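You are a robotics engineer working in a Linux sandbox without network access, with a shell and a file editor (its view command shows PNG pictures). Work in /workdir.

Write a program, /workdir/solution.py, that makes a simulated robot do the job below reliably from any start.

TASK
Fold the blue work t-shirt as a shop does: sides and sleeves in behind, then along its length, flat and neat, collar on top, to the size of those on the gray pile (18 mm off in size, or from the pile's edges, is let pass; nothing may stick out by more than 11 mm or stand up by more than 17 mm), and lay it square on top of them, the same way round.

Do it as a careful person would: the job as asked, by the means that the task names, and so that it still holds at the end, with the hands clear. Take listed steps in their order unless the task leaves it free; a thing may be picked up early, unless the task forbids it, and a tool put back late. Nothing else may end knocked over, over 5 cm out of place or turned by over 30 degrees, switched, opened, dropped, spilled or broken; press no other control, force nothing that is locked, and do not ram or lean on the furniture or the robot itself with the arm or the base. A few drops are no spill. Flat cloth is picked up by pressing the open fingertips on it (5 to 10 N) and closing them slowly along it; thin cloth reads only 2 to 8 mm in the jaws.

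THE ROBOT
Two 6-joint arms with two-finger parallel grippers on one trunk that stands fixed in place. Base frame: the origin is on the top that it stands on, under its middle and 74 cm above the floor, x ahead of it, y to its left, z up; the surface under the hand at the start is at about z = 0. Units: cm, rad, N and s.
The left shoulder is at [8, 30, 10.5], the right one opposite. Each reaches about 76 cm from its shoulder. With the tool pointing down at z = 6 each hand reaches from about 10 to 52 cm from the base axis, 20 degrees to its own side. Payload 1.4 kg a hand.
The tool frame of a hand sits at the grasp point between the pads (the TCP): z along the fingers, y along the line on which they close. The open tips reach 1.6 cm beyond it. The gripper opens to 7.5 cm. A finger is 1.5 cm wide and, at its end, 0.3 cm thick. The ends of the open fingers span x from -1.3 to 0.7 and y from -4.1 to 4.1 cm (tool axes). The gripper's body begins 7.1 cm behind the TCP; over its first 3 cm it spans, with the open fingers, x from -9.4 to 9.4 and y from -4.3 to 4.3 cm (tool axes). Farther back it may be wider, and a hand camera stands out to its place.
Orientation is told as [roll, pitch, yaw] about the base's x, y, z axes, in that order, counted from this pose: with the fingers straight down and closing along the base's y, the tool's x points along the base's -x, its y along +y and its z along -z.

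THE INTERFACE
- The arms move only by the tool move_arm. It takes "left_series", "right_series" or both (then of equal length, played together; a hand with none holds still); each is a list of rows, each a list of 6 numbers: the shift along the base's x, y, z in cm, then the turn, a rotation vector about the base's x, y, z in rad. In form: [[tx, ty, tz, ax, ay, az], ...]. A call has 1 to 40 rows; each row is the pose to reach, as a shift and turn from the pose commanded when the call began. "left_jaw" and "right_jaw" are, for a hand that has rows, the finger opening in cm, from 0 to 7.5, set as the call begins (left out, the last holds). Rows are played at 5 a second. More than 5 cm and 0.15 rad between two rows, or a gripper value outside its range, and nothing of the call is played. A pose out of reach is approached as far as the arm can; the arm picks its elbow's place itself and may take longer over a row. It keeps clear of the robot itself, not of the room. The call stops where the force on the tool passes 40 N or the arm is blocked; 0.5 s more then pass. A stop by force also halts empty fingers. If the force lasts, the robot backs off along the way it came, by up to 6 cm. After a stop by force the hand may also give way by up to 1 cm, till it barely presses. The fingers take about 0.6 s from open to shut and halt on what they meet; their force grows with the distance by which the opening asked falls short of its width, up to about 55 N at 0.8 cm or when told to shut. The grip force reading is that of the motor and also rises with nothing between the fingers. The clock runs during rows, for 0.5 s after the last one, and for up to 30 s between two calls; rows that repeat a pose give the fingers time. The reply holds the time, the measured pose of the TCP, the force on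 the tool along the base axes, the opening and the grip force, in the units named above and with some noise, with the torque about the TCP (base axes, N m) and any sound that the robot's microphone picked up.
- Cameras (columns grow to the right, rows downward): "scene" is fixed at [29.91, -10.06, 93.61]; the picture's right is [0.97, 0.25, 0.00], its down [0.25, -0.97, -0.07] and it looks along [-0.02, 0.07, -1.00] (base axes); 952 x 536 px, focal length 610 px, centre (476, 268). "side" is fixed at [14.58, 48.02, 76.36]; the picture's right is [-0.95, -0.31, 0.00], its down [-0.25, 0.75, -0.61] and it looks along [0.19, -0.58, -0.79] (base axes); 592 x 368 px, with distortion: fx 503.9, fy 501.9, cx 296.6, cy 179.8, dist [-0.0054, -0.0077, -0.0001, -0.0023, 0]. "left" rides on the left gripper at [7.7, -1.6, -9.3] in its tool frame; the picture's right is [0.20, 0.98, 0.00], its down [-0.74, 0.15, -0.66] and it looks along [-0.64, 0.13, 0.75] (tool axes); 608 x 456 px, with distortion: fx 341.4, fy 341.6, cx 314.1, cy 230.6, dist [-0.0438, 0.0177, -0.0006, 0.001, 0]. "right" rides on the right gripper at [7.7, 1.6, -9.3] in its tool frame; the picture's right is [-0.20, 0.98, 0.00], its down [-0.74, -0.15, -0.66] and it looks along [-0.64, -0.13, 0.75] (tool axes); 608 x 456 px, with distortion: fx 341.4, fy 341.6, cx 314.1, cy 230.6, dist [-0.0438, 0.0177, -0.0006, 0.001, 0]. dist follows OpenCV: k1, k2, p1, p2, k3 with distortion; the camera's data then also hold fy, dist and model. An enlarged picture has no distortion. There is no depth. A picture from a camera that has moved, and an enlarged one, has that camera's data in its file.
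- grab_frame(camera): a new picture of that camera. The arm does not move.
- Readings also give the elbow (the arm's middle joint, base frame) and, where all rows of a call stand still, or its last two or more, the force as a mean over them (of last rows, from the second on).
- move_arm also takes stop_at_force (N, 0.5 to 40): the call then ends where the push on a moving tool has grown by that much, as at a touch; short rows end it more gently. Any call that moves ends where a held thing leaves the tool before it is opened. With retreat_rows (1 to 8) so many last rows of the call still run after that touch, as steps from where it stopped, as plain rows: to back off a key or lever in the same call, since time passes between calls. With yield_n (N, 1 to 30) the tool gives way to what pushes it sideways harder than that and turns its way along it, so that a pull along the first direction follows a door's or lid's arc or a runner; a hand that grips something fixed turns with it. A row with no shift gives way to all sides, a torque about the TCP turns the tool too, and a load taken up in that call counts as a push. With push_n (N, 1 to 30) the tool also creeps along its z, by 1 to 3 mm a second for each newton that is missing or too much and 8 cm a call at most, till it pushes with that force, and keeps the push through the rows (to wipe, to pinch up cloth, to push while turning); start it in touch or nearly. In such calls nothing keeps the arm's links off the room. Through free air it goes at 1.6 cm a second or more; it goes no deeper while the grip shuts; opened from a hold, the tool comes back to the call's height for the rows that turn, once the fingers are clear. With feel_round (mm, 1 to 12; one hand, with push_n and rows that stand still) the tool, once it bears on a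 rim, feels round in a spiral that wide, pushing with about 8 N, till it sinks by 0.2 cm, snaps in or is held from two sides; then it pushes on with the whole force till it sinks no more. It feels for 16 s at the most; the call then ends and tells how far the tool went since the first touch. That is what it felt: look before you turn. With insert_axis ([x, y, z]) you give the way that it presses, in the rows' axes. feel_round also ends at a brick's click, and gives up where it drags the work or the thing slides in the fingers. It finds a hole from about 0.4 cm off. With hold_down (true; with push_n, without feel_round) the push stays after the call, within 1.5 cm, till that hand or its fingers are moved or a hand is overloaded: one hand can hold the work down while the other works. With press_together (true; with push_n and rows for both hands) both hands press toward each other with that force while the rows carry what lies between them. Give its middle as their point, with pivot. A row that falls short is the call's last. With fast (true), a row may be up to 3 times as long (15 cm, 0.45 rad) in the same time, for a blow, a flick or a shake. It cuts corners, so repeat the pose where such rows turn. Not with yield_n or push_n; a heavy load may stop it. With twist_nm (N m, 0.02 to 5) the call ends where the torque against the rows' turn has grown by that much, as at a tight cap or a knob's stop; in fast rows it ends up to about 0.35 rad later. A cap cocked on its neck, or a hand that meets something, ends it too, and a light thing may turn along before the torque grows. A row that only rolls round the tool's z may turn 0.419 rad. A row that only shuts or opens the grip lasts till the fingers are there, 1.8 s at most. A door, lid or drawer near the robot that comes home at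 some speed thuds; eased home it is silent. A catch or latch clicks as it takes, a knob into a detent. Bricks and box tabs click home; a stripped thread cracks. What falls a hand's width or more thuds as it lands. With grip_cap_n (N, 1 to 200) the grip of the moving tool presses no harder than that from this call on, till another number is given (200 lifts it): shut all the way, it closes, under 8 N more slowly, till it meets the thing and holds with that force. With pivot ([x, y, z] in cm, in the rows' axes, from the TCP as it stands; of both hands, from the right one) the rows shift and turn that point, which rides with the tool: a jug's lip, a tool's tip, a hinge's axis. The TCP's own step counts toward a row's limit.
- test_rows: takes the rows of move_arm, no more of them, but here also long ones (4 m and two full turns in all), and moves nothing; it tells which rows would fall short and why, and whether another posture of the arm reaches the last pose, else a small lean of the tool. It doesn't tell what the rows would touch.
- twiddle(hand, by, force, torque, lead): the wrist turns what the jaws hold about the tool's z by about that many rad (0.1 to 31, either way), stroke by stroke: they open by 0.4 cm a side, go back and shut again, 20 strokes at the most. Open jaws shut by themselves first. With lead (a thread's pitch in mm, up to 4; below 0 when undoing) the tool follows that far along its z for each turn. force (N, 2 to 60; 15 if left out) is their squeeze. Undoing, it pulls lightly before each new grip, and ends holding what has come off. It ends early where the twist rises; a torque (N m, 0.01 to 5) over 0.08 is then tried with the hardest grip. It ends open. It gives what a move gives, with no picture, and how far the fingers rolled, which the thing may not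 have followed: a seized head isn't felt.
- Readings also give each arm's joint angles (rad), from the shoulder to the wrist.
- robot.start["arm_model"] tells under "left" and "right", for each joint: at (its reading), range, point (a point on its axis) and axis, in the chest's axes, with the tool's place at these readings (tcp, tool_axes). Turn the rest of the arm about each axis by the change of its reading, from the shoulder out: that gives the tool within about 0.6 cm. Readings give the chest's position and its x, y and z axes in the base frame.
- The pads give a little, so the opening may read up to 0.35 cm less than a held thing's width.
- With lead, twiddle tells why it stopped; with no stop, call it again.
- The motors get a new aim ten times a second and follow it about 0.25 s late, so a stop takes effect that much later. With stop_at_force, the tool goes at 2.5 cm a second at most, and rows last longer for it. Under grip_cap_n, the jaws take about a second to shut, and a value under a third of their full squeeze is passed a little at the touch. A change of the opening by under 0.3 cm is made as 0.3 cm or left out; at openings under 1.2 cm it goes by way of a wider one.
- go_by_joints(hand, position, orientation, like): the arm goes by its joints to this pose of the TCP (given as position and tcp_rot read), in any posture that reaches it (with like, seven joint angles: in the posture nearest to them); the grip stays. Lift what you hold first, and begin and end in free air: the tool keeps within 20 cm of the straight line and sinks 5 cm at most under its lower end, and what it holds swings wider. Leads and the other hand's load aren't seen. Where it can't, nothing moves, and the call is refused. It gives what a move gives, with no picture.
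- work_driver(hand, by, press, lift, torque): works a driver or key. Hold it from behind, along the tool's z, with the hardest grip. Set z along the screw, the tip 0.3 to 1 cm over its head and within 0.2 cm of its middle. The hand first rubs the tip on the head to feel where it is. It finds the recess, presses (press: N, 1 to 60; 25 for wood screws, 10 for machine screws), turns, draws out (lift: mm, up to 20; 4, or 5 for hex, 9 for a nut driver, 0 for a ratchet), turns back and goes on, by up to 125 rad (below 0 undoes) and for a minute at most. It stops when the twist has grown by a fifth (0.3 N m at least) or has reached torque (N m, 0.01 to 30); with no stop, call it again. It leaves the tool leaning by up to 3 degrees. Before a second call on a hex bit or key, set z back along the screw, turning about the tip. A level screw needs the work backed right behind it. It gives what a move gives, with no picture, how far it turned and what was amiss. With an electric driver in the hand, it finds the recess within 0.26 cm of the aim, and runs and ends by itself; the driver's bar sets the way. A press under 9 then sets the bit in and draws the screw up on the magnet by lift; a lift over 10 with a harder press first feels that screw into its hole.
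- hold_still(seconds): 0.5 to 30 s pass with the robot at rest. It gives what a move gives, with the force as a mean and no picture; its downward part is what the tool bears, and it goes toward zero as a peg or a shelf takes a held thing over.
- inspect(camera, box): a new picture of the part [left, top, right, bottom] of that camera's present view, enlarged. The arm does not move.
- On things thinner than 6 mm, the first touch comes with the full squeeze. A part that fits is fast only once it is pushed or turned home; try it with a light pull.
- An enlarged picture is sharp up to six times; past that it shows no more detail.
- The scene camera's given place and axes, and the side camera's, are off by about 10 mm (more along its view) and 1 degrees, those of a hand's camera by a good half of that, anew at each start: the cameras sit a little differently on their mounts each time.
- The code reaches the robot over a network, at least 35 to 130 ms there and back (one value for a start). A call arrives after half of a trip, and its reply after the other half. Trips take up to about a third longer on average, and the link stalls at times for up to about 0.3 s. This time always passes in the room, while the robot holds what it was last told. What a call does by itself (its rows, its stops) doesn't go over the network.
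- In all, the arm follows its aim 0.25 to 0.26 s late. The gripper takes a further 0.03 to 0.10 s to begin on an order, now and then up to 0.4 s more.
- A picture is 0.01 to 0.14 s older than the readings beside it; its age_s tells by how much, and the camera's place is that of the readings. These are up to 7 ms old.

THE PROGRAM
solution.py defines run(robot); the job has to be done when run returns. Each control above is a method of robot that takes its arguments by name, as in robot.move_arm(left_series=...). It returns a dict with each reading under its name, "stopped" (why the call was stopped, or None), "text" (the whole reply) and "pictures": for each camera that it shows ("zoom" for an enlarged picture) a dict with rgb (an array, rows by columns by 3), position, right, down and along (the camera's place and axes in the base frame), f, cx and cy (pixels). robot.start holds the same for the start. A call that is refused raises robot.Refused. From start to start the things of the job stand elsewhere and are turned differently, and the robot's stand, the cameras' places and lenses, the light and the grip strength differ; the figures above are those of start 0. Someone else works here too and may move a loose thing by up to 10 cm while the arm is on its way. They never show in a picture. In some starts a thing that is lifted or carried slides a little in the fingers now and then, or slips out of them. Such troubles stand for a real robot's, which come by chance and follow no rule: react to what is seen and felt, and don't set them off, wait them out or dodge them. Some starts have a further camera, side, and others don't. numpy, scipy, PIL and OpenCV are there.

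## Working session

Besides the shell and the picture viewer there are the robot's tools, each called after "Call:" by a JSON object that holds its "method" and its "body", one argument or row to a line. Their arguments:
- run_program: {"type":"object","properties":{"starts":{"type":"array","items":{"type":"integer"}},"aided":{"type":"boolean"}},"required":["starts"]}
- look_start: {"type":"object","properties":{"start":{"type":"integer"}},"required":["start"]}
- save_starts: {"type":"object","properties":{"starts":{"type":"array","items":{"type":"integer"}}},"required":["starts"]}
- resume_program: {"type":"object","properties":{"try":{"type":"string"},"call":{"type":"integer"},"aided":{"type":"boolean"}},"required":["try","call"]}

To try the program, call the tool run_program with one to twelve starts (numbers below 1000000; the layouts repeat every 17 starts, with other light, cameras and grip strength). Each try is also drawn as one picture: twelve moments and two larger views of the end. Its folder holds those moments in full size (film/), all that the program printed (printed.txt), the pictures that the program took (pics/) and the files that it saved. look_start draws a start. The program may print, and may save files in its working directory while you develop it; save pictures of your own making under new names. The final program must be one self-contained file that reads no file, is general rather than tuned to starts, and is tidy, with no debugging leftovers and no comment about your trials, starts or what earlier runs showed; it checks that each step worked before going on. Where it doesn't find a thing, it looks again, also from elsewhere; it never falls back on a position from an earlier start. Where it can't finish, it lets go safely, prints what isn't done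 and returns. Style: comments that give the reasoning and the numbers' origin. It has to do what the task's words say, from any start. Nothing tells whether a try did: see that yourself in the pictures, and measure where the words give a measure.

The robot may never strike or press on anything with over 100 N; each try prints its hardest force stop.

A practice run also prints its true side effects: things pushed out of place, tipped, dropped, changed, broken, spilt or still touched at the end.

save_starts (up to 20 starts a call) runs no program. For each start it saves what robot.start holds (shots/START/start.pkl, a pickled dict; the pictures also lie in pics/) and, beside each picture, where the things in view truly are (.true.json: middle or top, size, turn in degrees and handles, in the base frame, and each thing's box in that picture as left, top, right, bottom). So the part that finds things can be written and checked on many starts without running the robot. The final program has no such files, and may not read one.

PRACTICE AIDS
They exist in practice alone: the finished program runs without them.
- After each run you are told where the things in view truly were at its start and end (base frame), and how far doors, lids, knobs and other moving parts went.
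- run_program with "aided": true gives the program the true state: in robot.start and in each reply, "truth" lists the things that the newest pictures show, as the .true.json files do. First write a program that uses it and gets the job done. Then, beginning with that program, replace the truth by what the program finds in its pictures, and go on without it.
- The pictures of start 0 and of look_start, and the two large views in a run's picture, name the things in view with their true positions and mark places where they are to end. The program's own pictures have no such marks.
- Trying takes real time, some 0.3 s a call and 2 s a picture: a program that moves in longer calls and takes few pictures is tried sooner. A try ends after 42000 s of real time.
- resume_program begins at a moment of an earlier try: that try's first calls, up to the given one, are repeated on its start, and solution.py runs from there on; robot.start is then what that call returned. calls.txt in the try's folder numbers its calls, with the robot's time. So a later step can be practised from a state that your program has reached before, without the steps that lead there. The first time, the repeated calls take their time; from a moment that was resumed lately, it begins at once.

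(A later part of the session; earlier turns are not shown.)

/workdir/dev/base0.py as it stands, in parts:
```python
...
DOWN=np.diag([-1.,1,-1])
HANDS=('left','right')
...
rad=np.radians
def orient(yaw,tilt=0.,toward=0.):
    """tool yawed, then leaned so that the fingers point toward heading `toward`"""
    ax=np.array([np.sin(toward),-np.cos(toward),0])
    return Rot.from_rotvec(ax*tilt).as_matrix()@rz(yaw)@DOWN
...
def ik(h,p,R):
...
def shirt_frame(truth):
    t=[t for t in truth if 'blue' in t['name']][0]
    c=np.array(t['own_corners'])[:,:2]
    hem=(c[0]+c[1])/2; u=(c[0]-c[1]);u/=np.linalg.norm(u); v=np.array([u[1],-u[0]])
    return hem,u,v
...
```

```bash
cd /workdir; ls runs/002_start0 runs/002_start0/*/; cat runs/002_start0/printed.txt | cut -c1-330 | head -100; cat runs/002_start0/calls.txt | cut -c1-100
```

```text
runs/002_start0:
calls.txt
film
film.png
pics
printed.txt
solution.py

runs/002_start0/film/:
00_0s.png
01_5s.png
02_10s.png
03_19s.png
04_19s.png
05_22s.png
06_22s.png
07_26s.png
08_29s.png
09_31s.png
10_35s.png
11_35s.png

runs/002_start0/pics/:
000_left.json
000_left.png
000_right.json
000_right.png
000_scene.json
000_scene.png
000_side.json
000_side.png
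002_scene.json
002_scene.png
003_left.json
003_left.png
004_right.json
004_right.png
012_left.json
012_left.png
013_right.json
013_right.png
016_scene.json
016_scene.png
017_left.json
017_left.png
018_right.json
018_right.png
020_scene.json
020_scene.png
021_side.json
021_side.png
022_left.json
022_left.png
023_right.json
023_right.png
025_scene.json
025_scene.png
026_side.json
026_side.png
027_left.json
027_left.png
028_right.json
028_right.png
030_scene.json
030_scene.png
031_side.json
031_side.png
033_scene.json
033_scene.png
034_side.json
034_side.png
037_scene.json
037_scene.png
038_side.json
038_side.png
039_left.json
039_left.png
040_right.json
040_right.png
[{'name': 'blue work t-shirt', 'centre': [35.4, -9.2, 0.2], 'corners': [[65.3, -13.8, 0.3], [45.9, 20.8, 0.2], [10.8, 10.8, 0.3], [12.5, -28.9, 0.3]], 'top_z': 0.8, 'own_corners': [[45.9, 20.8, 0.2], [10.8, 10.8, 0.3], [12.5, -28.9, 0.3], [65.3, -13.8, 0.3]], 'lies_open': 1.0, 'neck': [41.6, -30.7, 0.2]}, {'name': 'folded gray t
[1] above t=4.6 real=10 stopped=None
     left pos [39.47 16.88  4.35] err [0.23 0.06 0.35] [-0.1 -0.4  0.4] F [0.0, 0.1, 0.7] w 4.0 g 0.1
     right pos [ 51.04 -24.64   3.93] err [ 0.02 -0.11 -0.07] [-0.3  0.2 -0.3] F [1.6, -0.2, -0.1] w 4.0 g 0.0
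t: 4.6
left_position: [39.47, 16.88, 4.35]
left_tcp_rot: [0.007, -0.178, -1.287]
left_ft_force: [0.0, 0.1, 0.7]
left_mean force: [0.06, -0.05, 1.15]
left_wrist_torque: [0.03, 0.0, 0.0]
left_gripper_width: 4.0
left_grasp_force: 0.1
left_joint angles: [0.407, 0.365, 0.0, 1.7, 0.956, 1.438, -0.873]
left_elbow: [16.5, 25.49, 35.2]
right_position: [51.04, -24.64, 3.93]
right_tcp_rot: [0.004, -0.171, 1.843]
right_ft_force: [1.6, -0.2, -0.1]
right_mean force: [2.89, -0.02, 0.81]
right_wrist_torque: [-0.06, 0.01, -0.05]
right_gripper_width: 4.0
right_grasp_force: 0.0
right_joint angles: [0.152, 0.761, 0.0, 1.096, 1.309, 1.4, -1.695]
right_elbow: [26.0, -26.99, 29.6]
left joints allow a turn about the tool's z of: [1.047, -3.142]
right joints allow a turn about the tool's z of: [1.222, -0.349]
chest position: [0.01, -0.01, 10.51]
chest axes: [[1.0, 0.0, 0.0], [0.0, 1.0, 0.0], [0.0, 0.0, 1.0]]
dict_keys(['stopped', 'text', 't', 'left_position', 'left_tcp_rot', 'left_ft_force', 'left_mean force', 'left_wrist_torque', 'left_gripper_width', 'left_grasp_force', 'left_joint angles', 'left_elbow', 'right_position', 'right_tcp_rot', 'right_ft_force', 'right_mean force', 'right_wrist_torque', 'right_gripper_width', 'right_gra
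    truth [{'centre': [35.4, -9.2, 0.2], 'corners': [[65.3, -13.8, 0.3], [45.9, 20.8, 0.2], [10.8, 10.8, 0.3], [12.5, -28.9, 0.3]], 'top_z': 0.8, 'own_corners': [[45.9, 20.8, 0.2], [10.8, 10.8, 0.3], [12.5, -28.9, 0.3], [65.3, -13.8, 0.3]], 'lies_open': 1.0, 'neck': [41.6, -30.7, 0.2]}]
[5] z3 t=6.2 real=26 stopped=None
     left pos [39.32 16.91  3.24] err [0.08 0.09 0.24] [ 0.  -0.4  0.4] F [0.1, -0.3, 0.3] w 4.0 g 0.1
     right pos [ 50.96 -24.68   2.92] err [-0.06 -0.15 -0.08] [-0.2  0.2 -0.3] F [1.9, 0.1, 0.0] w 4.0 g 0.0
[6] z2.5 t=7.5 real=34 stopped=None
     left pos [39.38 16.86  2.78] err [0.14 0.04 0.28] [-0.1 -0.3  0.4] F [0.4, 0.4, 1.1] w 4.0 g 0.0
     right pos [ 51.09 -24.66   2.67] err [ 0.07 -0.13  0.17] [-0.2 -0.1 -0.2] F [1.2, -0.1, 0.1] w 4.0 g 0.0
[7] z2 t=8.7 real=48 stopped=None
     left pos [39.36 16.89  2.26] err [0.12 0.07 0.26] [-0.  -0.4  0.3] F [0.3, -0.4, 0.1] w 4.0 g 0.1
     right pos [ 51.03 -24.61   2.16] err [ 0.01 -0.08  0.16] [-0.2 -0.1 -0.1] F [0.9, -0.1, 1.1] w 4.0 g 0.1
[8] z1.5 t=9.9 real=78 stopped=None
     left pos [39.38 16.86  1.97] err [0.14 0.04 0.47] [-0.1 -0.4  0.3] F [0.2, -0.7, 2.3] w 4.0 g 0.0
     right pos [ 51.09 -24.62   2.13] err [ 0.07 -0.09  0.63] [-0.2 -0.1 -0.1] F [5.0, 0.4, 4.7] w 3.98 g 0.0
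[9] z1 t=11.1 real=112 stopped=None
     left pos [39.37 16.87  1.92] err [0.13 0.05 0.92] [-0.2 -0.6  0.3] F [1.1, 0.9, 4.8] w 4.0 g 0.0
     right pos [ 51.11 -24.62   2.09] err [ 0.09 -0.09  1.09] [-0.1 -0.3 -0.1] F [4.6, -0.1, 5.5] w 3.98 g 0.1
[10] z0.5 t=12.3 real=143 stopped=None
     left pos [39.39 16.87  1.89] err [0.15 0.05 1.39] [-0.2 -0.6  0.3] F [2.1, -1.4, 8.5] w 4.0 g 0.8
     right pos [ 51.1  -24.64   2.02] err [ 0.08 -0.11  1.52] [-0.2 -0.6 -0.2] F [3.8, 1.0, 8.2] w 3.98 g 0.0
    truth [{'centre': [35.4, -9.2, 0.2], 'corners': [[65.3, -13.8, 0.2], [45.9, 20.8, 0.2], [10.8, 10.8, 0.3], [12.5, -28.9, 0.2]], 'top_z': 0.7, 'own_corners': [[45.9, 20.8, 0.2], [10.8, 10.8, 0.3], [12.5, -28.9, 0.2], [65.3, -13.8, 0.2]], 'lies_open': 1.0, 'neck': [41.6, -30.7, 0.2]}]
[13] close t=19.2 real=307 stopped=None
     left pos [39.42 16.82  1.87] err [ 0.18 -0.    1.37] [-0.3 -1.   0.2] F [-0.3, -0.8, 7.0] w 0.39 g 14.7
     right pos [ 51.51 -24.52   2.01] err [0.49 0.01 1.51] [ 0.  -1.7 -0.2] F [0.0, -0.1, 6.0] w 0.3 g 26.0
t: 19.2
left_position: [39.42, 16.82, 1.87]
left_tcp_rot: [0.016, -0.184, -1.292]
left_ft_force: [-0.3, -0.8, 7.0]
left_mean force: [-0.81, 0.27, 6.8]
left_wrist_torque: [0.02, 0.03, -0.04]
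left_gripper_width: 0.39
left_grasp_force: 14.7
left_joint angles: [0.408, 0.384, 0.0, 1.777, 0.853, 1.44, -0.873]
left_elbow: [16.9, 25.3, 35.0]
right_position: [51.51, -24.52, 2.01]
right_tcp_rot: [-0.029, -0.167, 1.85]
right_ft_force: [0.0, -0.1, 6.0]
right_mean force: [0.46, 0.01, 4.86]
right_wrist_torque: [-0.01, 0.04, -0.02]
right_gripper_width: 0.3
right_grasp_force: 26.0
right_joint angles: [0.152, 0.752, 0.0, 1.187, 1.194, 1.401, -1.695]
right_elbow: [25.81, -26.99, 29.81]
left joints allow a turn about the tool's z of: [1.047, -3.142]
right joints allow a turn about the tool's z of: [3.84, -0.349]
chest position: [0.01, -0.01, 10.51]
chest axes: [[1.0, 0.0, 0.0002], [0.0, 1.0, 0.0], [-0.0002, 0.0, 1.0]]
    truth [{'centre': [36.2, -8.9, 0.3], 'corners': [[64.4, -14.6, 0.2], [44.1, 20.4, 0.2], [12.5, 11.5, 0.2], [13.8, -28.2, 0.2]], 'top_z': 1.9, 'own_corners': [[44.1, 20.4, 0.2], [12.5, 11.5, 0.2], [13.8, -28.2, 0.2], [64.4, -14.6, 0.2]], 'lies_open': 0.99, 'neck': [42.9, -30.2, 0.2]}]
[17] lift t=21.6 real=373 stopped=None
     left pos [39.18 16.95  7.61] err [-0.06  0.13 -0.39] [0.3 0.4 0.1] F [0.6, 0.0, -1.3] w 0.39 g 14.6
     right pos [ 50.95 -24.54   8.1 ] err [-0.07 -0.01  0.1 ] [ 0.1 -0.1 -0.1] F [-2.5, 0.5, -2.2] w 0.3 g 25.8
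    truth [{'centre': [36.2, -8.7, 1.4], 'corners': [[60.4, -14.9, 0.2], [39.9, 19.2, 1.7], [13.5, 12.0, 0.2], [14.8, -27.7, 0.2]], 'top_z': 7.4, 'own_corners': [[39.8, 19.2, 0.5], [13.5, 12.0, 0.2], [14.8, -27.7, 0.2], [60.4, -14.9, 0.2]], 'lies_open': 0.85, 'neck': [43.7, -29.8, 1.0]}]
[22] lift t=25.9 real=468 stopped=None
     left pos [25.82 12.82 20.69] err [ 0.05 -0.17 -0.31] [-0.1  0.6 -0.3] F [0.6, -0.5, -1.0] w 0.39 g 14.1
     right pos [ 37.62 -28.18  20.94] err [ 0.07  0.19 -0.06] [0.1 0.4 0. ] F [1.0, 1.3, 0.6] w 0.3 g 25.1
    truth [{'centre': [29.8, -10.6, 7.7], 'corners': [[38.0, -32.7, 15.1], [27.6, 15.3, 15.4], [14.4, 12.3, 0.3], [14.3, -26.5, 0.3]], 'top_z': 20.1, 'own_corners': [[27.3, 15.4, 14.3], [14.4, 12.3, 0.3], [15.2, -27.4, 0.2], [38.8, -22.1, 3.5]], 'lies_open': 0.43, 'neck': [37.2, -31.4, 9.2]}]
[27] lay t=28.6 real=519 stopped=None
     left pos [32.34 14.72 12.29] err [-0.16 -0.18  0.29] [-0.4 -0.1 -0.1] F [0.1, -1.3, 0.9] w 0.39 g 14.6
     right pos [ 44.14 -26.42  12.22] err [-0.15  0.03  0.22] [0.4 0.2 0.2] F [-1.0, -1.1, 0.3] w 0.3 g 25.7
    truth [{'centre': [33.5, -9.6, 2.9], 'corners': [[44.6, -31.2, 6.5], [34.2, 17.1, 7.1], [14.5, 12.3, 0.3], [15.2, -27.4, 0.2]], 'top_z': 11.8, 'own_corners': [[33.9, 17.3, 5.9], [14.5, 12.3, 0.3], [15.2, -27.4, 0.2], [40.9, -19.7, 0.1]], 'lies_open': 0.6, 'neck': [44.0, -29.8, 0.6]}]
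[30] lay t=31.3 real=594 stopped=None
     left pos [41.23 17.36  3.16] err [ 0.07 -0.01  0.16] [-0.  -0.7  0. ] F [-3.2, 0.6, -1.7] w 0.39 g 14.2
     right pos [ 52.84 -24.01   3.21] err [-0.1  -0.03  0.21] [-0.1 -0.4  0.1] F [-8.3, -1.8, -2.2] w 0.3 g 24.9
    truth [{'centre': [35.8, -8.9, 0.5], 'corners': [[53.2, -26.5, 1.2], [41.6, 19.3, 0.5], [14.5, 12.3, 0.2], [15.3, -27.4, 0.2]], 'top_z': 2.8, 'own_corners': [[37.3, 18.1, 0.2], [14.5, 12.3, 0.2], [15.3, -27.4, 0.2], [40.9, -19.6, 0.1]], 'lies_open': 0.8, 'neck': [44.3, -29.6, 0.2]}]
[33] open t=33.0 real=633 stopped=None
     left pos [41.2  17.33  3.16] err [ 0.04 -0.04  0.16] [ 0.  -0.4 -0. ] F [-1.0, 1.1, -0.2] w 3.98 g 0.1
     right pos [ 52.98 -24.03   3.22] err [ 0.04 -0.05  0.22] [-0.1 -0.4  0.1] F [0.8, 0.5, 0.4] w 3.98 g 0.0
   !! reach right -0.367
[34] away t=34.5 real=655 stopped=None
     left pos [38.32 23.46  8.9 ] err [ 1.82 -2.98 -3.1 ] [ 0.3 -0.2  0.1] F [4.6, -0.5, 1.0] w 3.98 g 0.0
     right pos [ 54.62 -28.85   7.38] err [ 0.86  5.3  -4.62] [ 0.1 -3.9 -0. ] F [7.3, 1.0, 1.9] w 3.98 g 0.1
    truth [{'centre': [35.8, -8.9, 0.5], 'corners': [[54.1, -25.1, 0.7], [42.8, 19.3, 0.2], [14.5, 12.3, 0.3], [15.3, -27.4, 0.2]], 'top_z': 2.1, 'own_corners': [[37.2, 18.1, 0.2], [14.5, 12.3, 0.3], [15.3, -27.4, 0.2], [40.8, -19.6, 0.1]], 'lies_open': 0.81, 'neck': [44.3, -29.6, 0.2]}]
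1 4.6 s move_arm
2 4.7 s grab_frame
3 4.9 s grab_frame
4 5.0 s grab_frame
5 6.2 s move_arm
6 7.5 s move_arm
7 8.7 s move_arm
8 9.9 s move_arm
9 11.1 s move_arm
10 12.3 s move_arm
11 12.4 s grab_frame
12 12.6 s grab_frame
13 19.2 s move_arm
14 19.3 s grab_frame
15 19.4 s grab_frame
16 19.6 s grab_frame
17 21.6 s move_arm
18 21.7 s grab_frame
19 21.9 s grab_frame
20 22.0 s grab_frame
21 22.1 s grab_frame
22 25.9 s move_arm
23 26.0 s grab_frame
24 26.2 s grab_frame
25 26.3 s grab_frame
26 26.4 s grab_frame
27 28.6 s move_arm
28 28.8 s grab_frame
29 28.9 s grab_frame
30 31.3 s move_arm
31 31.4 s grab_frame
32 31.6 s grab_frame
33 33.0 s move_arm
34 34.5 s move_arm
35 34.5 s grab_frame
36 34.7 s grab_frame
37 34.8 s grab_frame
38 34.9 s grab_frame
```

View /workdir/runs/002_start0/film.png

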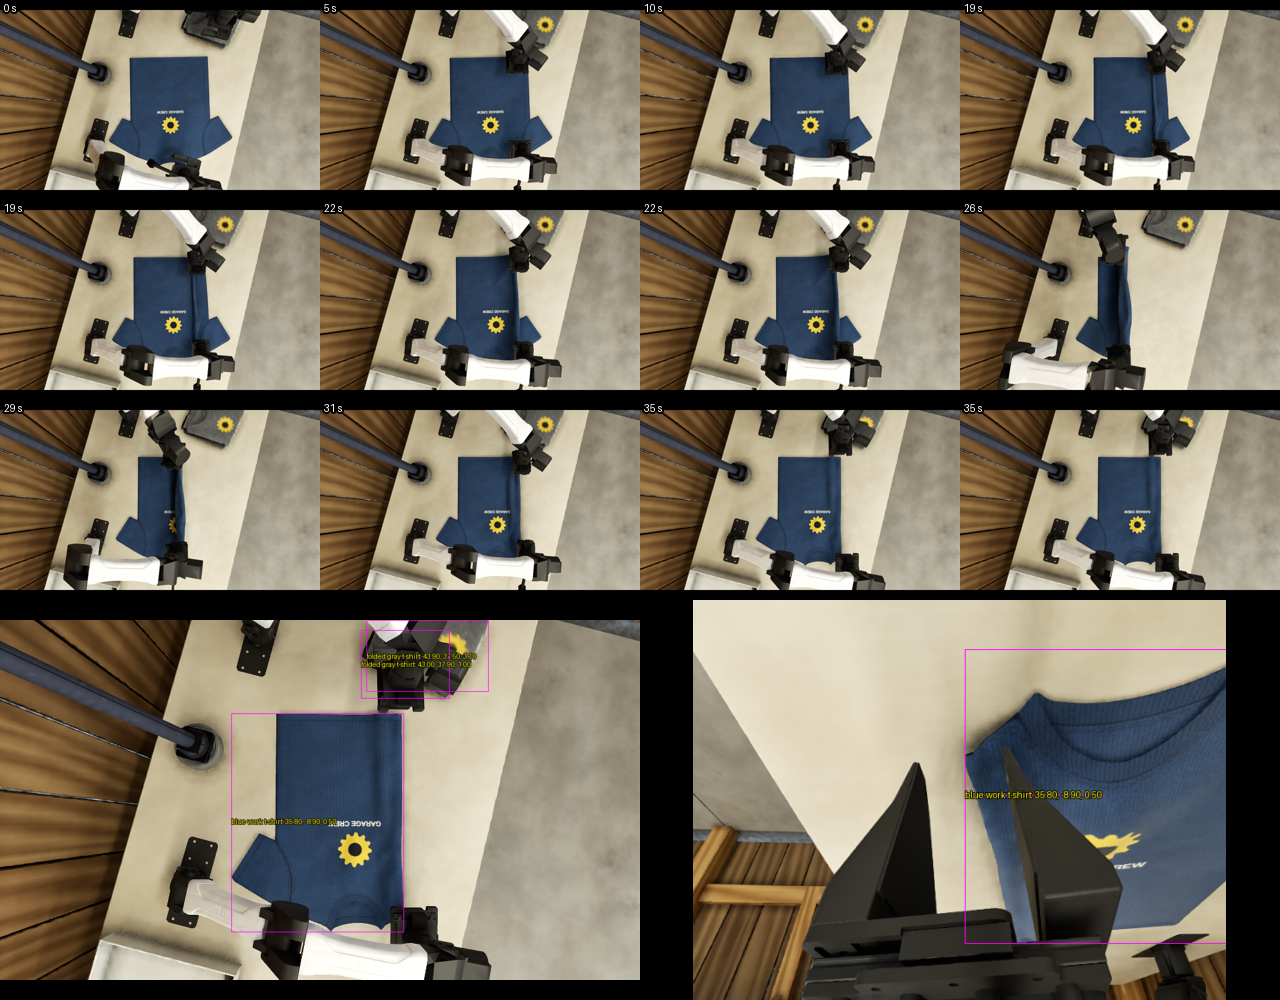

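```bash
cd /workdir; cat > dev/mont.py <<'E'
import sys,glob
from PIL import Image, ImageDraw
# usage: mont.py out cols width files...
out,cols,w=sys.argv[1],int(sys.argv[2]),int(sys.argv[3]); fs=sys.argv[4:]
ims=[Image.open(f).convert('RGB') for f in fs]
ims=[i.resize((w,int(i.height*w/i.width)),Image.LANCZOS) for i in ims]
rows=[ims[i:i+cols] for i in range(0,len(ims),cols)]
M=Image.new('RGB',(w*cols,sum(max(i.height for i in r) for r in rows)));y=0;k=0
for r in rows:
    for j,i in enumerate(r):
        ImageDraw.Draw(i).text((3,3),'/'.join(fs[k].split('/')[-3::2]),fill=(255,0,0));k+=1
        M.paste(i,(j*w,y))
    y+=max(i.height for i in r)
M.save(out)
E
cd runs/002_start0/pics; python3 /workdir/dev/mont.py /workdir/pics/a.png 4 480 012_left.png 017_left.png 022_left.png 027_left.png 013_right.png 018_right.png 023_right.png 028_right.png 039_left.png 026_side.png 031_side.png 038_side.png
```

```text
(no output)
```

View /workdir/pics/a.png

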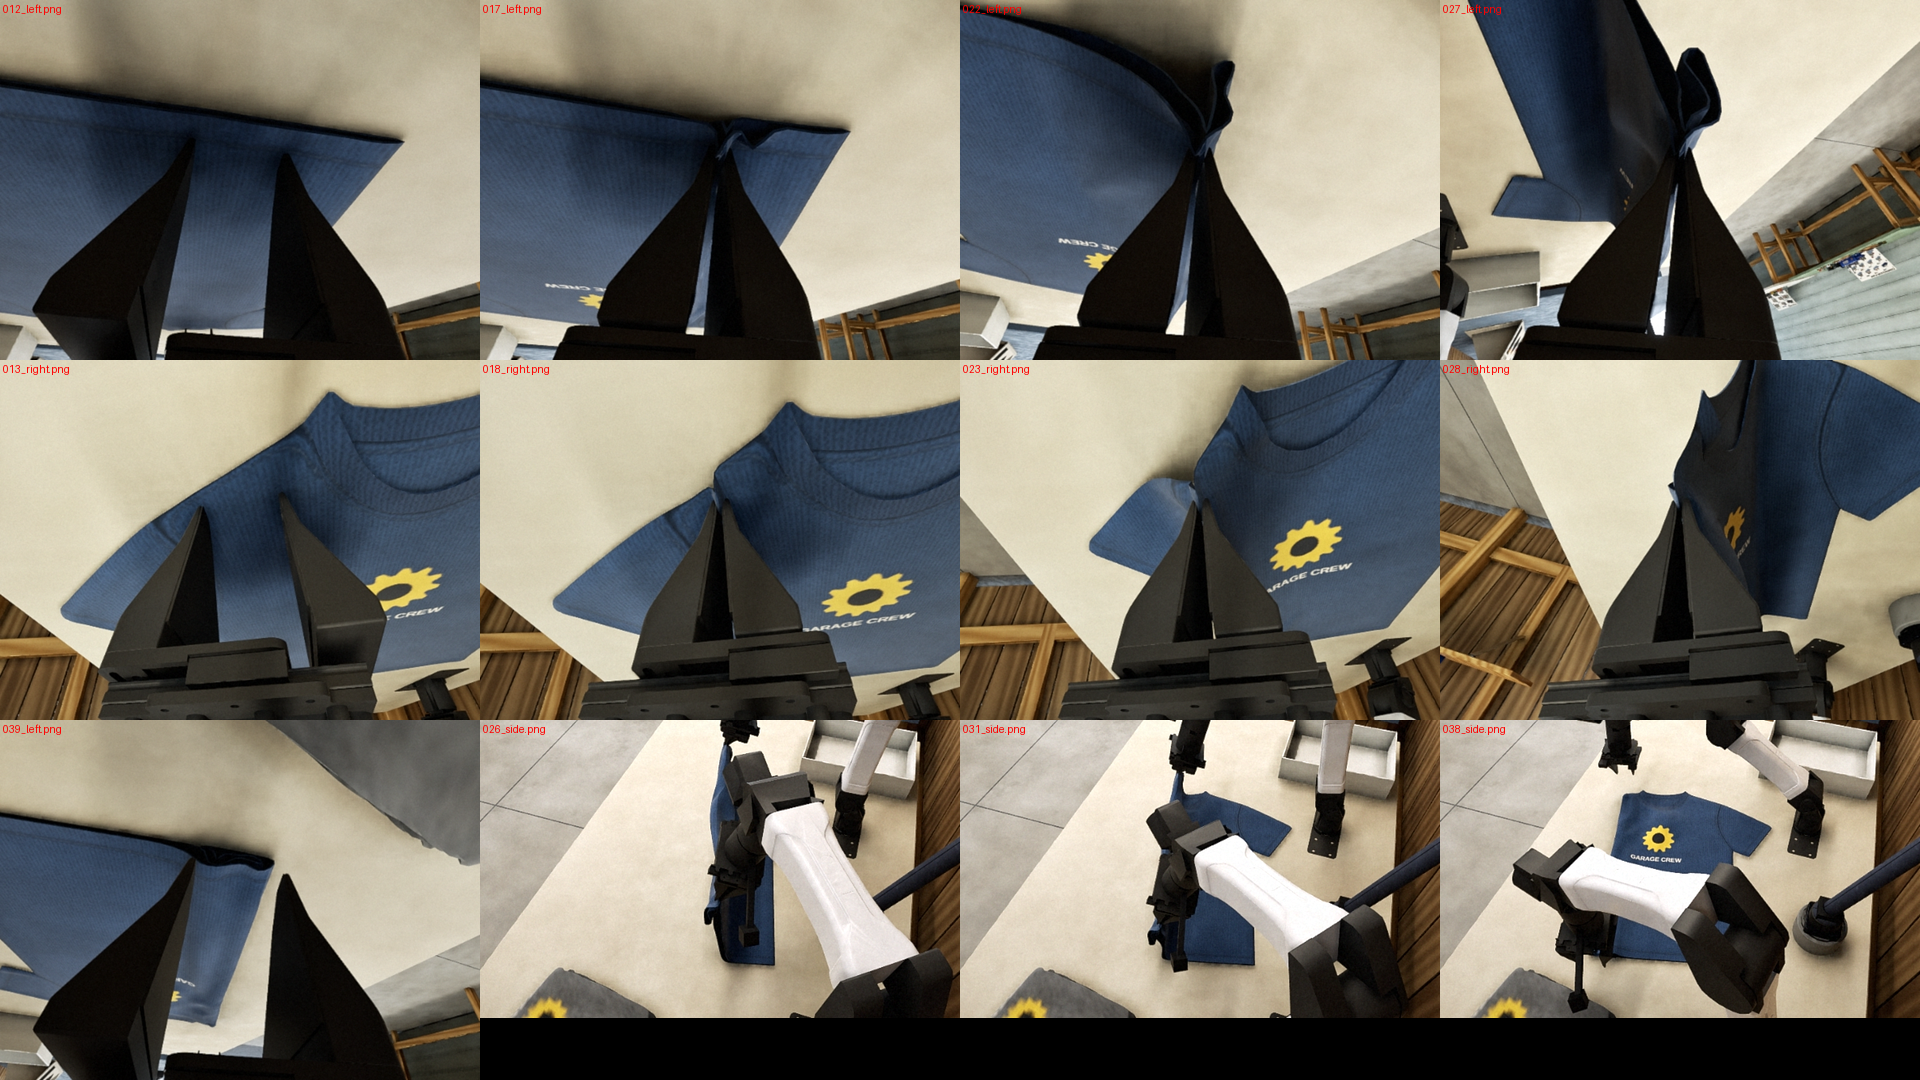

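```bash
cd /workdir; cat > dev/vis0.py <<'E'
import numpy as np, cv2, json, pickle
from PIL import Image
from scipy.spatial.transform import Rotation as Rot
def load(path):
    d=json.load(open(path.replace('.png','.json'))); d={k:(np.array(v) if isinstance(v,list) else v) for k,v in d.items()}
    d['rgb']=np.array(Image.open(path).convert('RGB')); return d
def KR(p):
    K=np.array([[p['f'],0,p['cx']],[0,p.get('fy',p['f']),p['cy']],[0,0,1.]])
    R=Rot.from_matrix(np.array([p['right'],p['down'],p['along']]).T).as_matrix()
    return K,np.array(p.get('dist',np.zeros(5)),float),R,np.array(p['position'],float)
def proj(p,X):
    K,D,R,c=KR(p); Y=(np.asarray(X,float).reshape(-1,3)-c)@R
    x,y=Y[:,0]/Y[:,2],Y[:,1]/Y[:,2]; r=x*x+y*y; k=1+D[0]*r+D[1]*r*r
    xd=x*k+2*D[2]*x*y+D[3]*(r+2*x*x); yd=y*k+D[2]*(r+2*y*y)+2*D[3]*x*y
    o=np.c_[K[0,0]*xd+K[0,2],K[1,1]*yd+K[1,2]]; o[Y[:,2]<=0.1]=-1e4
    return o
def ortho(p,o,u,v,ur,vr,s=10,z=0.3):
    a=np.arange(ur[0],ur[1],1/s); b=np.arange(vr[1],vr[0],-1/s)
    A,B=np.meshgrid(a,b); X=np.zeros(A.shape+(3,)); X[...,:2]=o+A[...,None]*u+B[...,None]*v; X[...,2]=z
    m=proj(p,X).reshape(A.shape+(2,)).astype(np.float32)
    return cv2.remap(p['rgb'],m[...,0],m[...,1],cv2.INTER_CUBIC)
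E
cat > /tmp/t.py <<'E'
import sys; sys.path.insert(0,'dev')
from vis0 import *; from base0 import shirt_frame
outs=[]
for s in [5,12]:
    p=load(f'shots/{s}/pics/000_scene.png'); tr=json.load(open(f'shots/{s}/pics/000_scene.true.json'))['things']
    hem,u,v=shirt_frame(tr)
    t=tr[0]; own=(np.array(t['own_corners']+[t['neck'],t['centre']])[:,:2]-hem)@np.c_[-u,v]; print(np.round(own,2).tolist())
    im=ortho(p,hem,-u,v,(-32,32),(-5,55),s=15)
    f=im.astype(float); m=((f[...,2]-f[...,0])/(f.sum(2)+10)>0.1).astype(np.uint8)
    c=max(cv2.findContours(m,cv2.RETR_EXTERNAL,cv2.CHAIN_APPROX_NONE)[0],key=cv2.contourArea)
    a=cv2.approxPolyDP(c,2.5,True)[:,0]; a=np.c_[a[:,0]/15-32,55-a[:,1]/15]
    C=np.c_[c[:,0,0]/15-32,55-c[:,0,1]/15]
    k=[C[np.argmax(C@d)] for d in [(-1,-1),(1,-1),(1,0),(-1,0)]]
    print('seen',np.round(k,2).tolist())
    H=cv2.getPerspectiveTransform(np.float32(k),np.float32(own[:4]))
    print(np.round(cv2.perspectiveTransform(a[None],H)[0],2).tolist())
    for g in range(-30,31,5): cv2.line(im,(int((g+32)*15),0),(int((g+32)*15),900),(255,0,0),1)
    for g in range(0,55,5): cv2.line(im,(0,int((55-g)*15)),(960,int((55-g)*15)),(255,0,0),1)
    outs.append(im)
Image.fromarray(np.hstack(outs)).save('pics/a.png')
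E
python3 /tmp/t.py
```

```text
[[-18.23, 0.0], [18.23, -0.0], [27.51, 38.65], [-27.36, 38.7], [0.05, 48.42], [-0.01, 26.04]]
seen [[-18.67, -1.93], [17.27, -1.93], [26.93, 35.0], [-28.13, 35.0]]
[[27.04, 39.4], [17.24, 45.42], [6.63, 49.78], [5.7, 50.8], [4.19, 49.79], [1.08, 49.11], [0.29, 49.79], [-0.11, 49.11], [-3.22, 49.53], [-4.27, 49.87], [-5.59, 50.75], [-6.52, 49.8], [-7.65, 49.19], [-16.87, 45.53], [-26.62, 39.66], [-27.37, 38.5], [-21.67, 28.91], [-18.52, 30.01], [-18.19, 30.36], [-17.99, 30.22], [-18.23, -0.0], [18.23, -0.0], [17.97, 29.85], [18.3, 30.26], [21.51, 28.88], [22.04, 29.29], [27.26, 37.96], [27.51, 38.65]]
[[-18.22, -0.0], [18.22, -0.0], [27.48, 38.63], [-27.38, 38.71], [0.06, 48.34], [0.06, 25.96]]
seen [[-16.6, -1.2], [19.07, -1.0], [28.67, 35.93], [-26.33, 35.67]]
[[27.14, 39.31], [16.73, 45.69], [6.67, 49.73], [5.74, 50.74], [4.82, 50.01], [3.76, 49.61], [0.46, 49.1], [-3.37, 49.53], [-4.76, 50.07], [-5.61, 50.75], [-6.48, 49.75], [-14.44, 46.63], [-17.37, 45.23], [-26.63, 39.66], [-27.39, 38.57], [-21.82, 29.06], [-20.95, 29.2], [-18.32, 30.42], [-17.86, 29.94], [-18.29, 0.07], [18.22, 0.0], [17.98, 30.12], [18.31, 30.33], [21.73, 29.0], [27.48, 38.7]]
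```

View /workdir/pics/a.png

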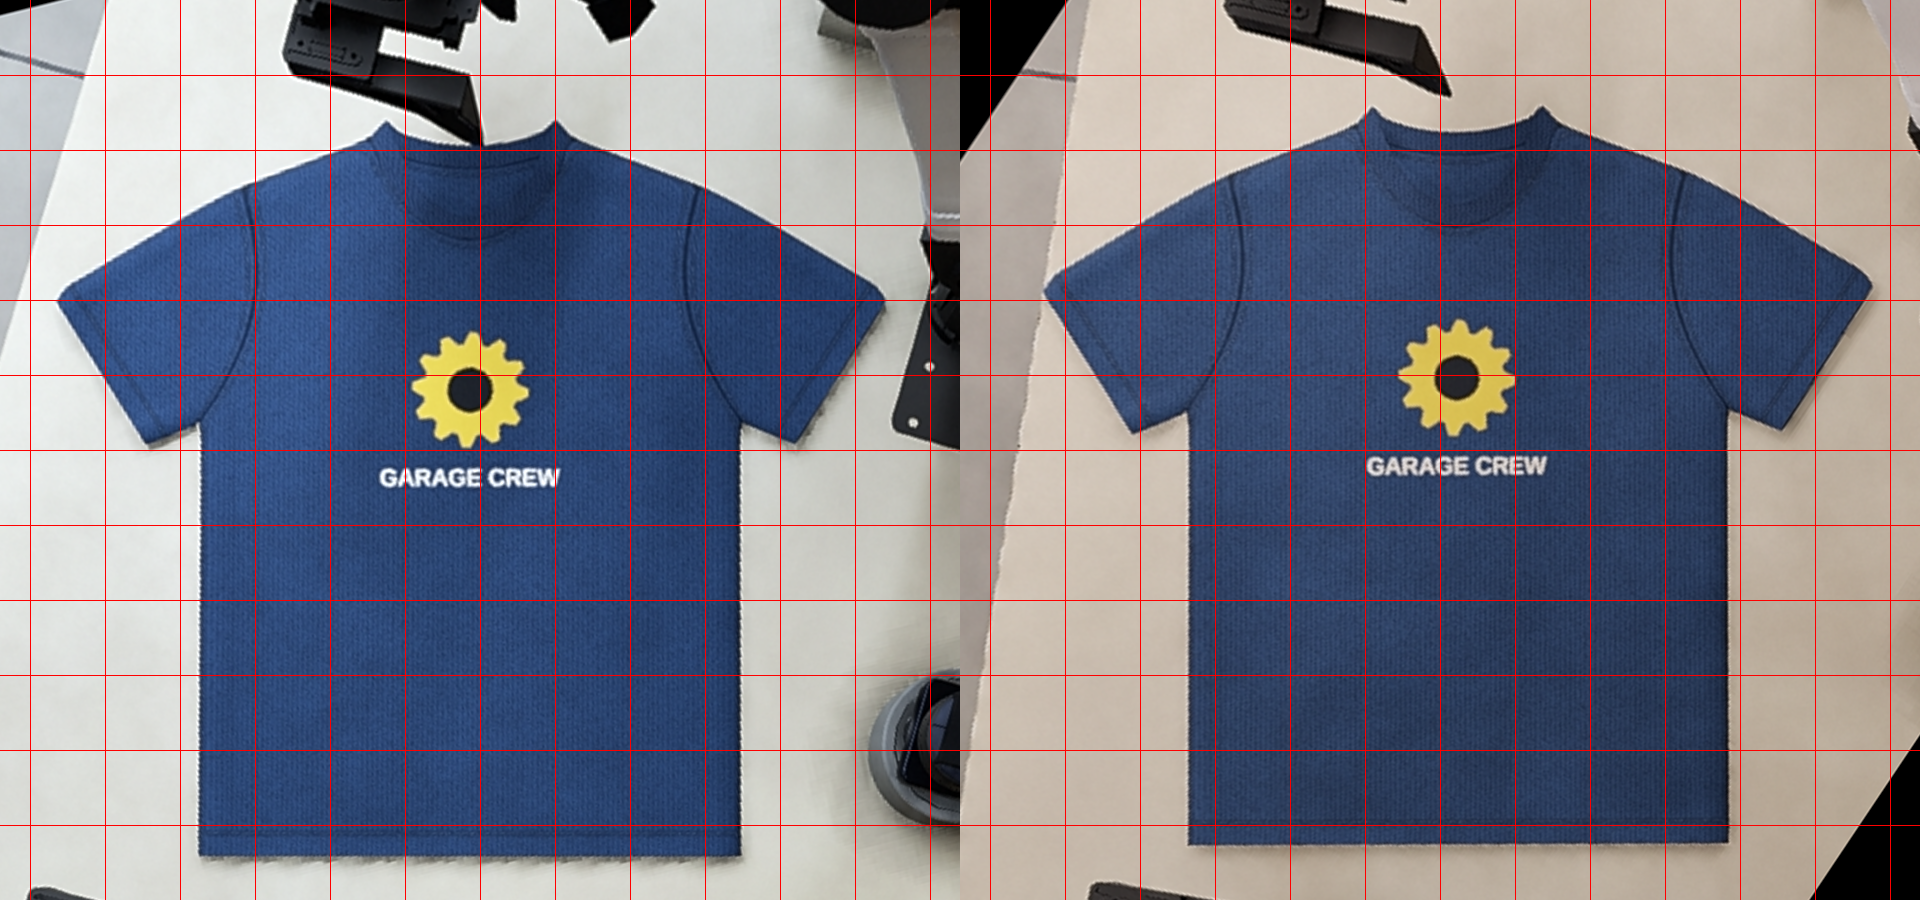

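```bash
cd /workdir; ls dev runs; cat > /tmp/t.py <<'E'
import sys; sys.path.insert(0,'dev')
from vis0 import *; from base0 import shirt_frame
# average the outline over all starts using nominal cameras after a rigid fit: errors are zero-mean
from scipy.optimize import least_squares
half=np.array([[18.23,0],[18.15,15],[18.2,29.3],[21.9,27.9],[27.9,37.45],[27.3,38.6],[17.0,44.2],[12,46.3],[6.6,48.5],[5.7,49.5],[4.3,48.6],[2.2,48.1],[0,47.95]])
def poly(h): return np.vstack([h,(h[:-1]*[-1,1])[::-1]])
def sd(Pn,X):
    a=Pn;b=np.roll(Pn,-1,0);d=b-a
    t=np.clip(((X[:,None]-a)*d).sum(2)/(d*d).sum(1),0,1); r=X[:,None]-a-t[...,None]*d
    D=np.hypot(r[...,0],r[...,1]);i=D.argmin(1);k=np.arange(len(X))
    return D[k,i]*np.sign(r[k,i,0]*d[i,1]-r[k,i,1]*d[i,0])
def back(p,px,z):
    K,D,R,c=KR(p); n=cv2.undistortPoints(np.float64(px).reshape(-1,1,2),K,D)[:,0]
    d=np.c_[n,np.ones(len(n))]@R.T; return (c+d*((z-c[2])/d[:,2])[:,None])[:,:2]
ALL=[];G=[]
for s in range(20):
    p=load(f'shots/{s}/pics/000_scene.png'); tr=json.load(open(f'shots/{s}/pics/000_scene.true.json'))['things']
    hem,u,v=shirt_frame(tr)
    f=cv2.GaussianBlur(p['rgb'].astype(np.float32),(0,0),0.7); m=((f[...,2]-f[...,0])/(f.sum(2)+30)>0.09).astype(np.uint8)
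    c=max(cv2.findContours(m,cv2.RETR_EXTERNAL,cv2.CHAIN_APPROX_NONE)[0],key=cv2.contourArea)[::3,0]
    X=(back(p,c,0.3)-hem)@np.c_[-u,v]
    def T(x,X=X): return (X-[0,25])@(np.eye(2)+x[2:].reshape(2,2))+[0,25]+x[:2]
    x=np.zeros(6)
    for fs in (2,.5,.15): x=least_squares(lambda x:sd(poly(half),T(x)),x,loss='cauchy',f_scale=fs).x
    Y=T(x); ALL.append(Y[abs(sd(poly(half),Y))<0.5])
    y=((f[...,0]-f[...,2])/(f.sum(2)+30)>0.2); yy=np.argwhere(y)[:,::-1]; Z=T(x,(back(p,yy,0.5)-hem)@np.c_[-u,v]); Z=Z[np.hypot(*(Z-[0,31.5]).T)<5]
    print(s,np.round(x,3),np.round(Z.mean(0),2)); G.append(x)
print(np.mean(G,0).round(4),np.std(G,0).round(4))
X=np.vstack(ALL)[::3]
r=least_squares(lambda h:np.r_[sd(poly(h.reshape(-1,2)),X),0.5*(h-half.ravel())],half.ravel(),loss='cauchy',f_scale=.15)
print(r.x.reshape(-1,2).round(2).tolist())
E
python3 /tmp/t.py
```

```text
dev:
base0.py
e1.py
kin.py
mont.py
vis0.py

runs:
002_start0
0 [-1.038e+00  1.106e+00  1.800e-02  1.000e-03 -2.000e-03  8.000e-03] [-3.000e-02  3.137e+01]
1 [-0.838 -0.657  0.004 -0.001  0.002 -0.007] [-0.04 31.24]
2 [-1.529  0.159  0.024  0.    -0.002  0.014] [3.000e-02 3.127e+01]
3 [-0.     0.     0.028  0.     0.056 -0.   ] [ 0.92 31.96]
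4 [-1.893 -0.018  0.026 -0.014  0.016  0.011] [-3.000e-02  3.131e+01]
5 [ 0.674  2.364  0.015 -0.    -0.003  0.014] [3.000e-02 3.138e+01]
6 [ 0.    -0.     0.177  0.     0.177 -0.   ] [-0.63 33.44]
7 [-0.897 -2.504  0.     0.003 -0.004 -0.013] [-0.05 31.18]
8 [-0.923 -0.951  0.003 -0.002 -0.001 -0.009] [-0.04 31.27]
9 [-0.487  0.486  0.032  0.013 -0.015  0.024] [ 0.05 31.41]
10 [-0.848 -0.106  0.025  0.024 -0.026  0.016] [2.000e-02 3.131e+01]
11 [ 2.088e+00  3.530e-01  2.000e-03  4.000e-03 -1.000e-03 -1.000e-03] [ 0.18 31.25]
12 [-1.221  1.501  0.02  -0.005 -0.     0.015] [1.000e-02 3.132e+01]
13 [-1.194 -1.766  0.016 -0.013  0.017  0.003] [1.000e-02 3.112e+01]
14 [-1.394 -0.892 -0.011 -0.019  0.019 -0.023] [2.000e-02 3.126e+01]
15 [ 0.714 -1.188  0.003  0.011 -0.007 -0.002] [ 0.09 31.26]
16 [ 0.475 -0.135  0.005  0.013 -0.013 -0.002] [ 0.06 31.26]
17 [ 4.100e-01  1.796e+00  1.700e-02 -1.000e-03 -2.000e-03  1.200e-02] [ 0.08 31.35]
18 [ 1.319  0.237  0.004  0.018 -0.014  0.   ] [ 0.06 31.28]
19 [ 0.959  3.139  0.03   0.015 -0.009  0.028] [ 0.2  31.39]
[-0.2812  0.1462  0.0218  0.0023  0.0093  0.0045] [1.0481 1.3252 0.0374 0.0107 0.0419 0.0124]
[[18.13, 0.0], [18.13, 15.0], [18.16, 29.35], [22.03, 27.78], [28.09, 37.39], [27.38, 38.37], [17.15, 44.41], [12.06, 46.41], [6.82, 48.36], [5.77, 49.5], [4.3, 48.46], [2.21, 47.99], [0.03, 47.81]]
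```

```bash
cd /workdir; cat > /tmp/t.py <<'E'
import sys; sys.path.insert(0,'dev')
from vis0 import *; from base0 import *
np.set_printoptions(suppress=True,precision=2)
# hand camera mounts across starts
for s in range(8):
    d=pickle.load(open(f'shots/{s}/start.pkl','rb'))
    for h in HANDS:
        p=d['pictures'][h]; R=Rot.from_euler('xyz',d[h+'_tcp_rot']).as_matrix()@DOWN
        print(s,h,R.T@(p['position']-d[h+'_position']),R.T@p['along'],R.T@p['right'],p['f'],p['cx'],p['cy'],p['rgb'].shape)
for r in (16,20,24,28,32):
    print(r,[ik('right',[6+r,-30,z],orient(rad(y),rad(t),0))[0][1].round(2) for z,y,t in [(1,90,0),(1,90,-10),(19,90,15),(10,0,0)]])
E
python3 /tmp/t.py; python3 dev/mont.py pics/a.png 6 320 shots/{1,2,3,5,6,7,8,10,12,14,15,16}/pics/000_left.png shots/{1,2,3,5,6,7,8,10,12,14,15,16}/pics/000_right.png
```

```text
0 left [ 7.8  -1.54 -9.4 ] [-0.64  0.13  0.75] [0.2  0.98 0.  ] 341.4 314.1 230.6 (456, 608, 3)
0 right [ 7.75  1.55 -9.3 ] [-0.64 -0.13  0.75] [-0.2   0.98 -0.  ] 341.4 314.1 230.6 (456, 608, 3)
1 left [ 7.75 -1.55 -9.39] [-0.64  0.13  0.75] [0.2  0.98 0.  ] 341.4 314.1 230.6 (456, 608, 3)
1 right [ 7.73  1.57 -9.23] [-0.64 -0.13  0.75] [-0.2   0.98 -0.  ] 341.4 314.1 230.6 (456, 608, 3)
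2 left [ 7.81 -1.63 -9.39] [-0.64  0.13  0.75] [ 0.2   0.98 -0.  ] 341.4 314.1 230.6 (456, 608, 3)
2 right [ 7.71  1.55 -9.26] [-0.64 -0.13  0.75] [-0.2   0.98 -0.  ] 341.4 314.1 230.6 (456, 608, 3)
3 left [ 7.83 -1.53 -9.42] [-0.64  0.13  0.75] [ 0.2   0.98 -0.  ] 341.4 314.1 230.6 (456, 608, 3)
3 right [ 7.74  1.56 -9.28] [-0.64 -0.13  0.75] [-0.2   0.98 -0.  ] 341.4 314.1 230.6 (456, 608, 3)
4 left [ 7.72 -1.63 -9.37] [-0.64  0.13  0.75] [ 0.2   0.98 -0.  ] 341.4 314.1 230.6 (456, 608, 3)
4 right [ 7.72  1.66 -9.31] [-0.64 -0.13  0.75] [-0.2   0.98 -0.  ] 341.4 314.1 230.6 (456, 608, 3)
5 left [ 7.7  -1.65 -9.39] [-0.64  0.13  0.75] [ 0.2   0.98 -0.  ] 341.4 314.1 230.6 (456, 608, 3)
5 right [ 7.77  1.66 -9.28] [-0.65 -0.13  0.75] [-0.2   0.98 -0.  ] 341.4 314.1 230.6 (456, 608, 3)
6 left [ 7.69 -1.55 -9.4 ] [-0.64  0.13  0.76] [ 0.2   0.98 -0.  ] 341.4 314.1 230.6 (456, 608, 3)
6 right [ 7.8   1.56 -9.28] [-0.64 -0.13  0.76] [-0.2   0.98  0.  ] 341.4 314.1 230.6 (456, 608, 3)
7 left [ 7.8  -1.51 -9.38] [-0.64  0.13  0.75] [ 0.2   0.98 -0.  ] 341.4 314.1 230.6 (456, 608, 3)
7 right [ 7.76  1.56 -9.26] [-0.64 -0.13  0.75] [-0.2   0.98  0.  ] 341.4 314.1 230.6 (456, 608, 3)
16 [np.float64(-0.32), np.float64(-0.13), np.float64(-0.59), np.float64(-0.26)]
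20 [np.float64(-0.15), np.float64(0.02), np.float64(-0.45), np.float64(-0.1)]
24 [np.float64(0.01), np.float64(0.16), np.float64(-0.31), np.float64(0.05)]
28 [np.float64(0.15), np.float64(0.3), np.float64(-0.17), np.float64(0.2)]
32 [np.float64(0.29), np.float64(0.44), np.float64(-0.02), np.float64(0.36)]
```

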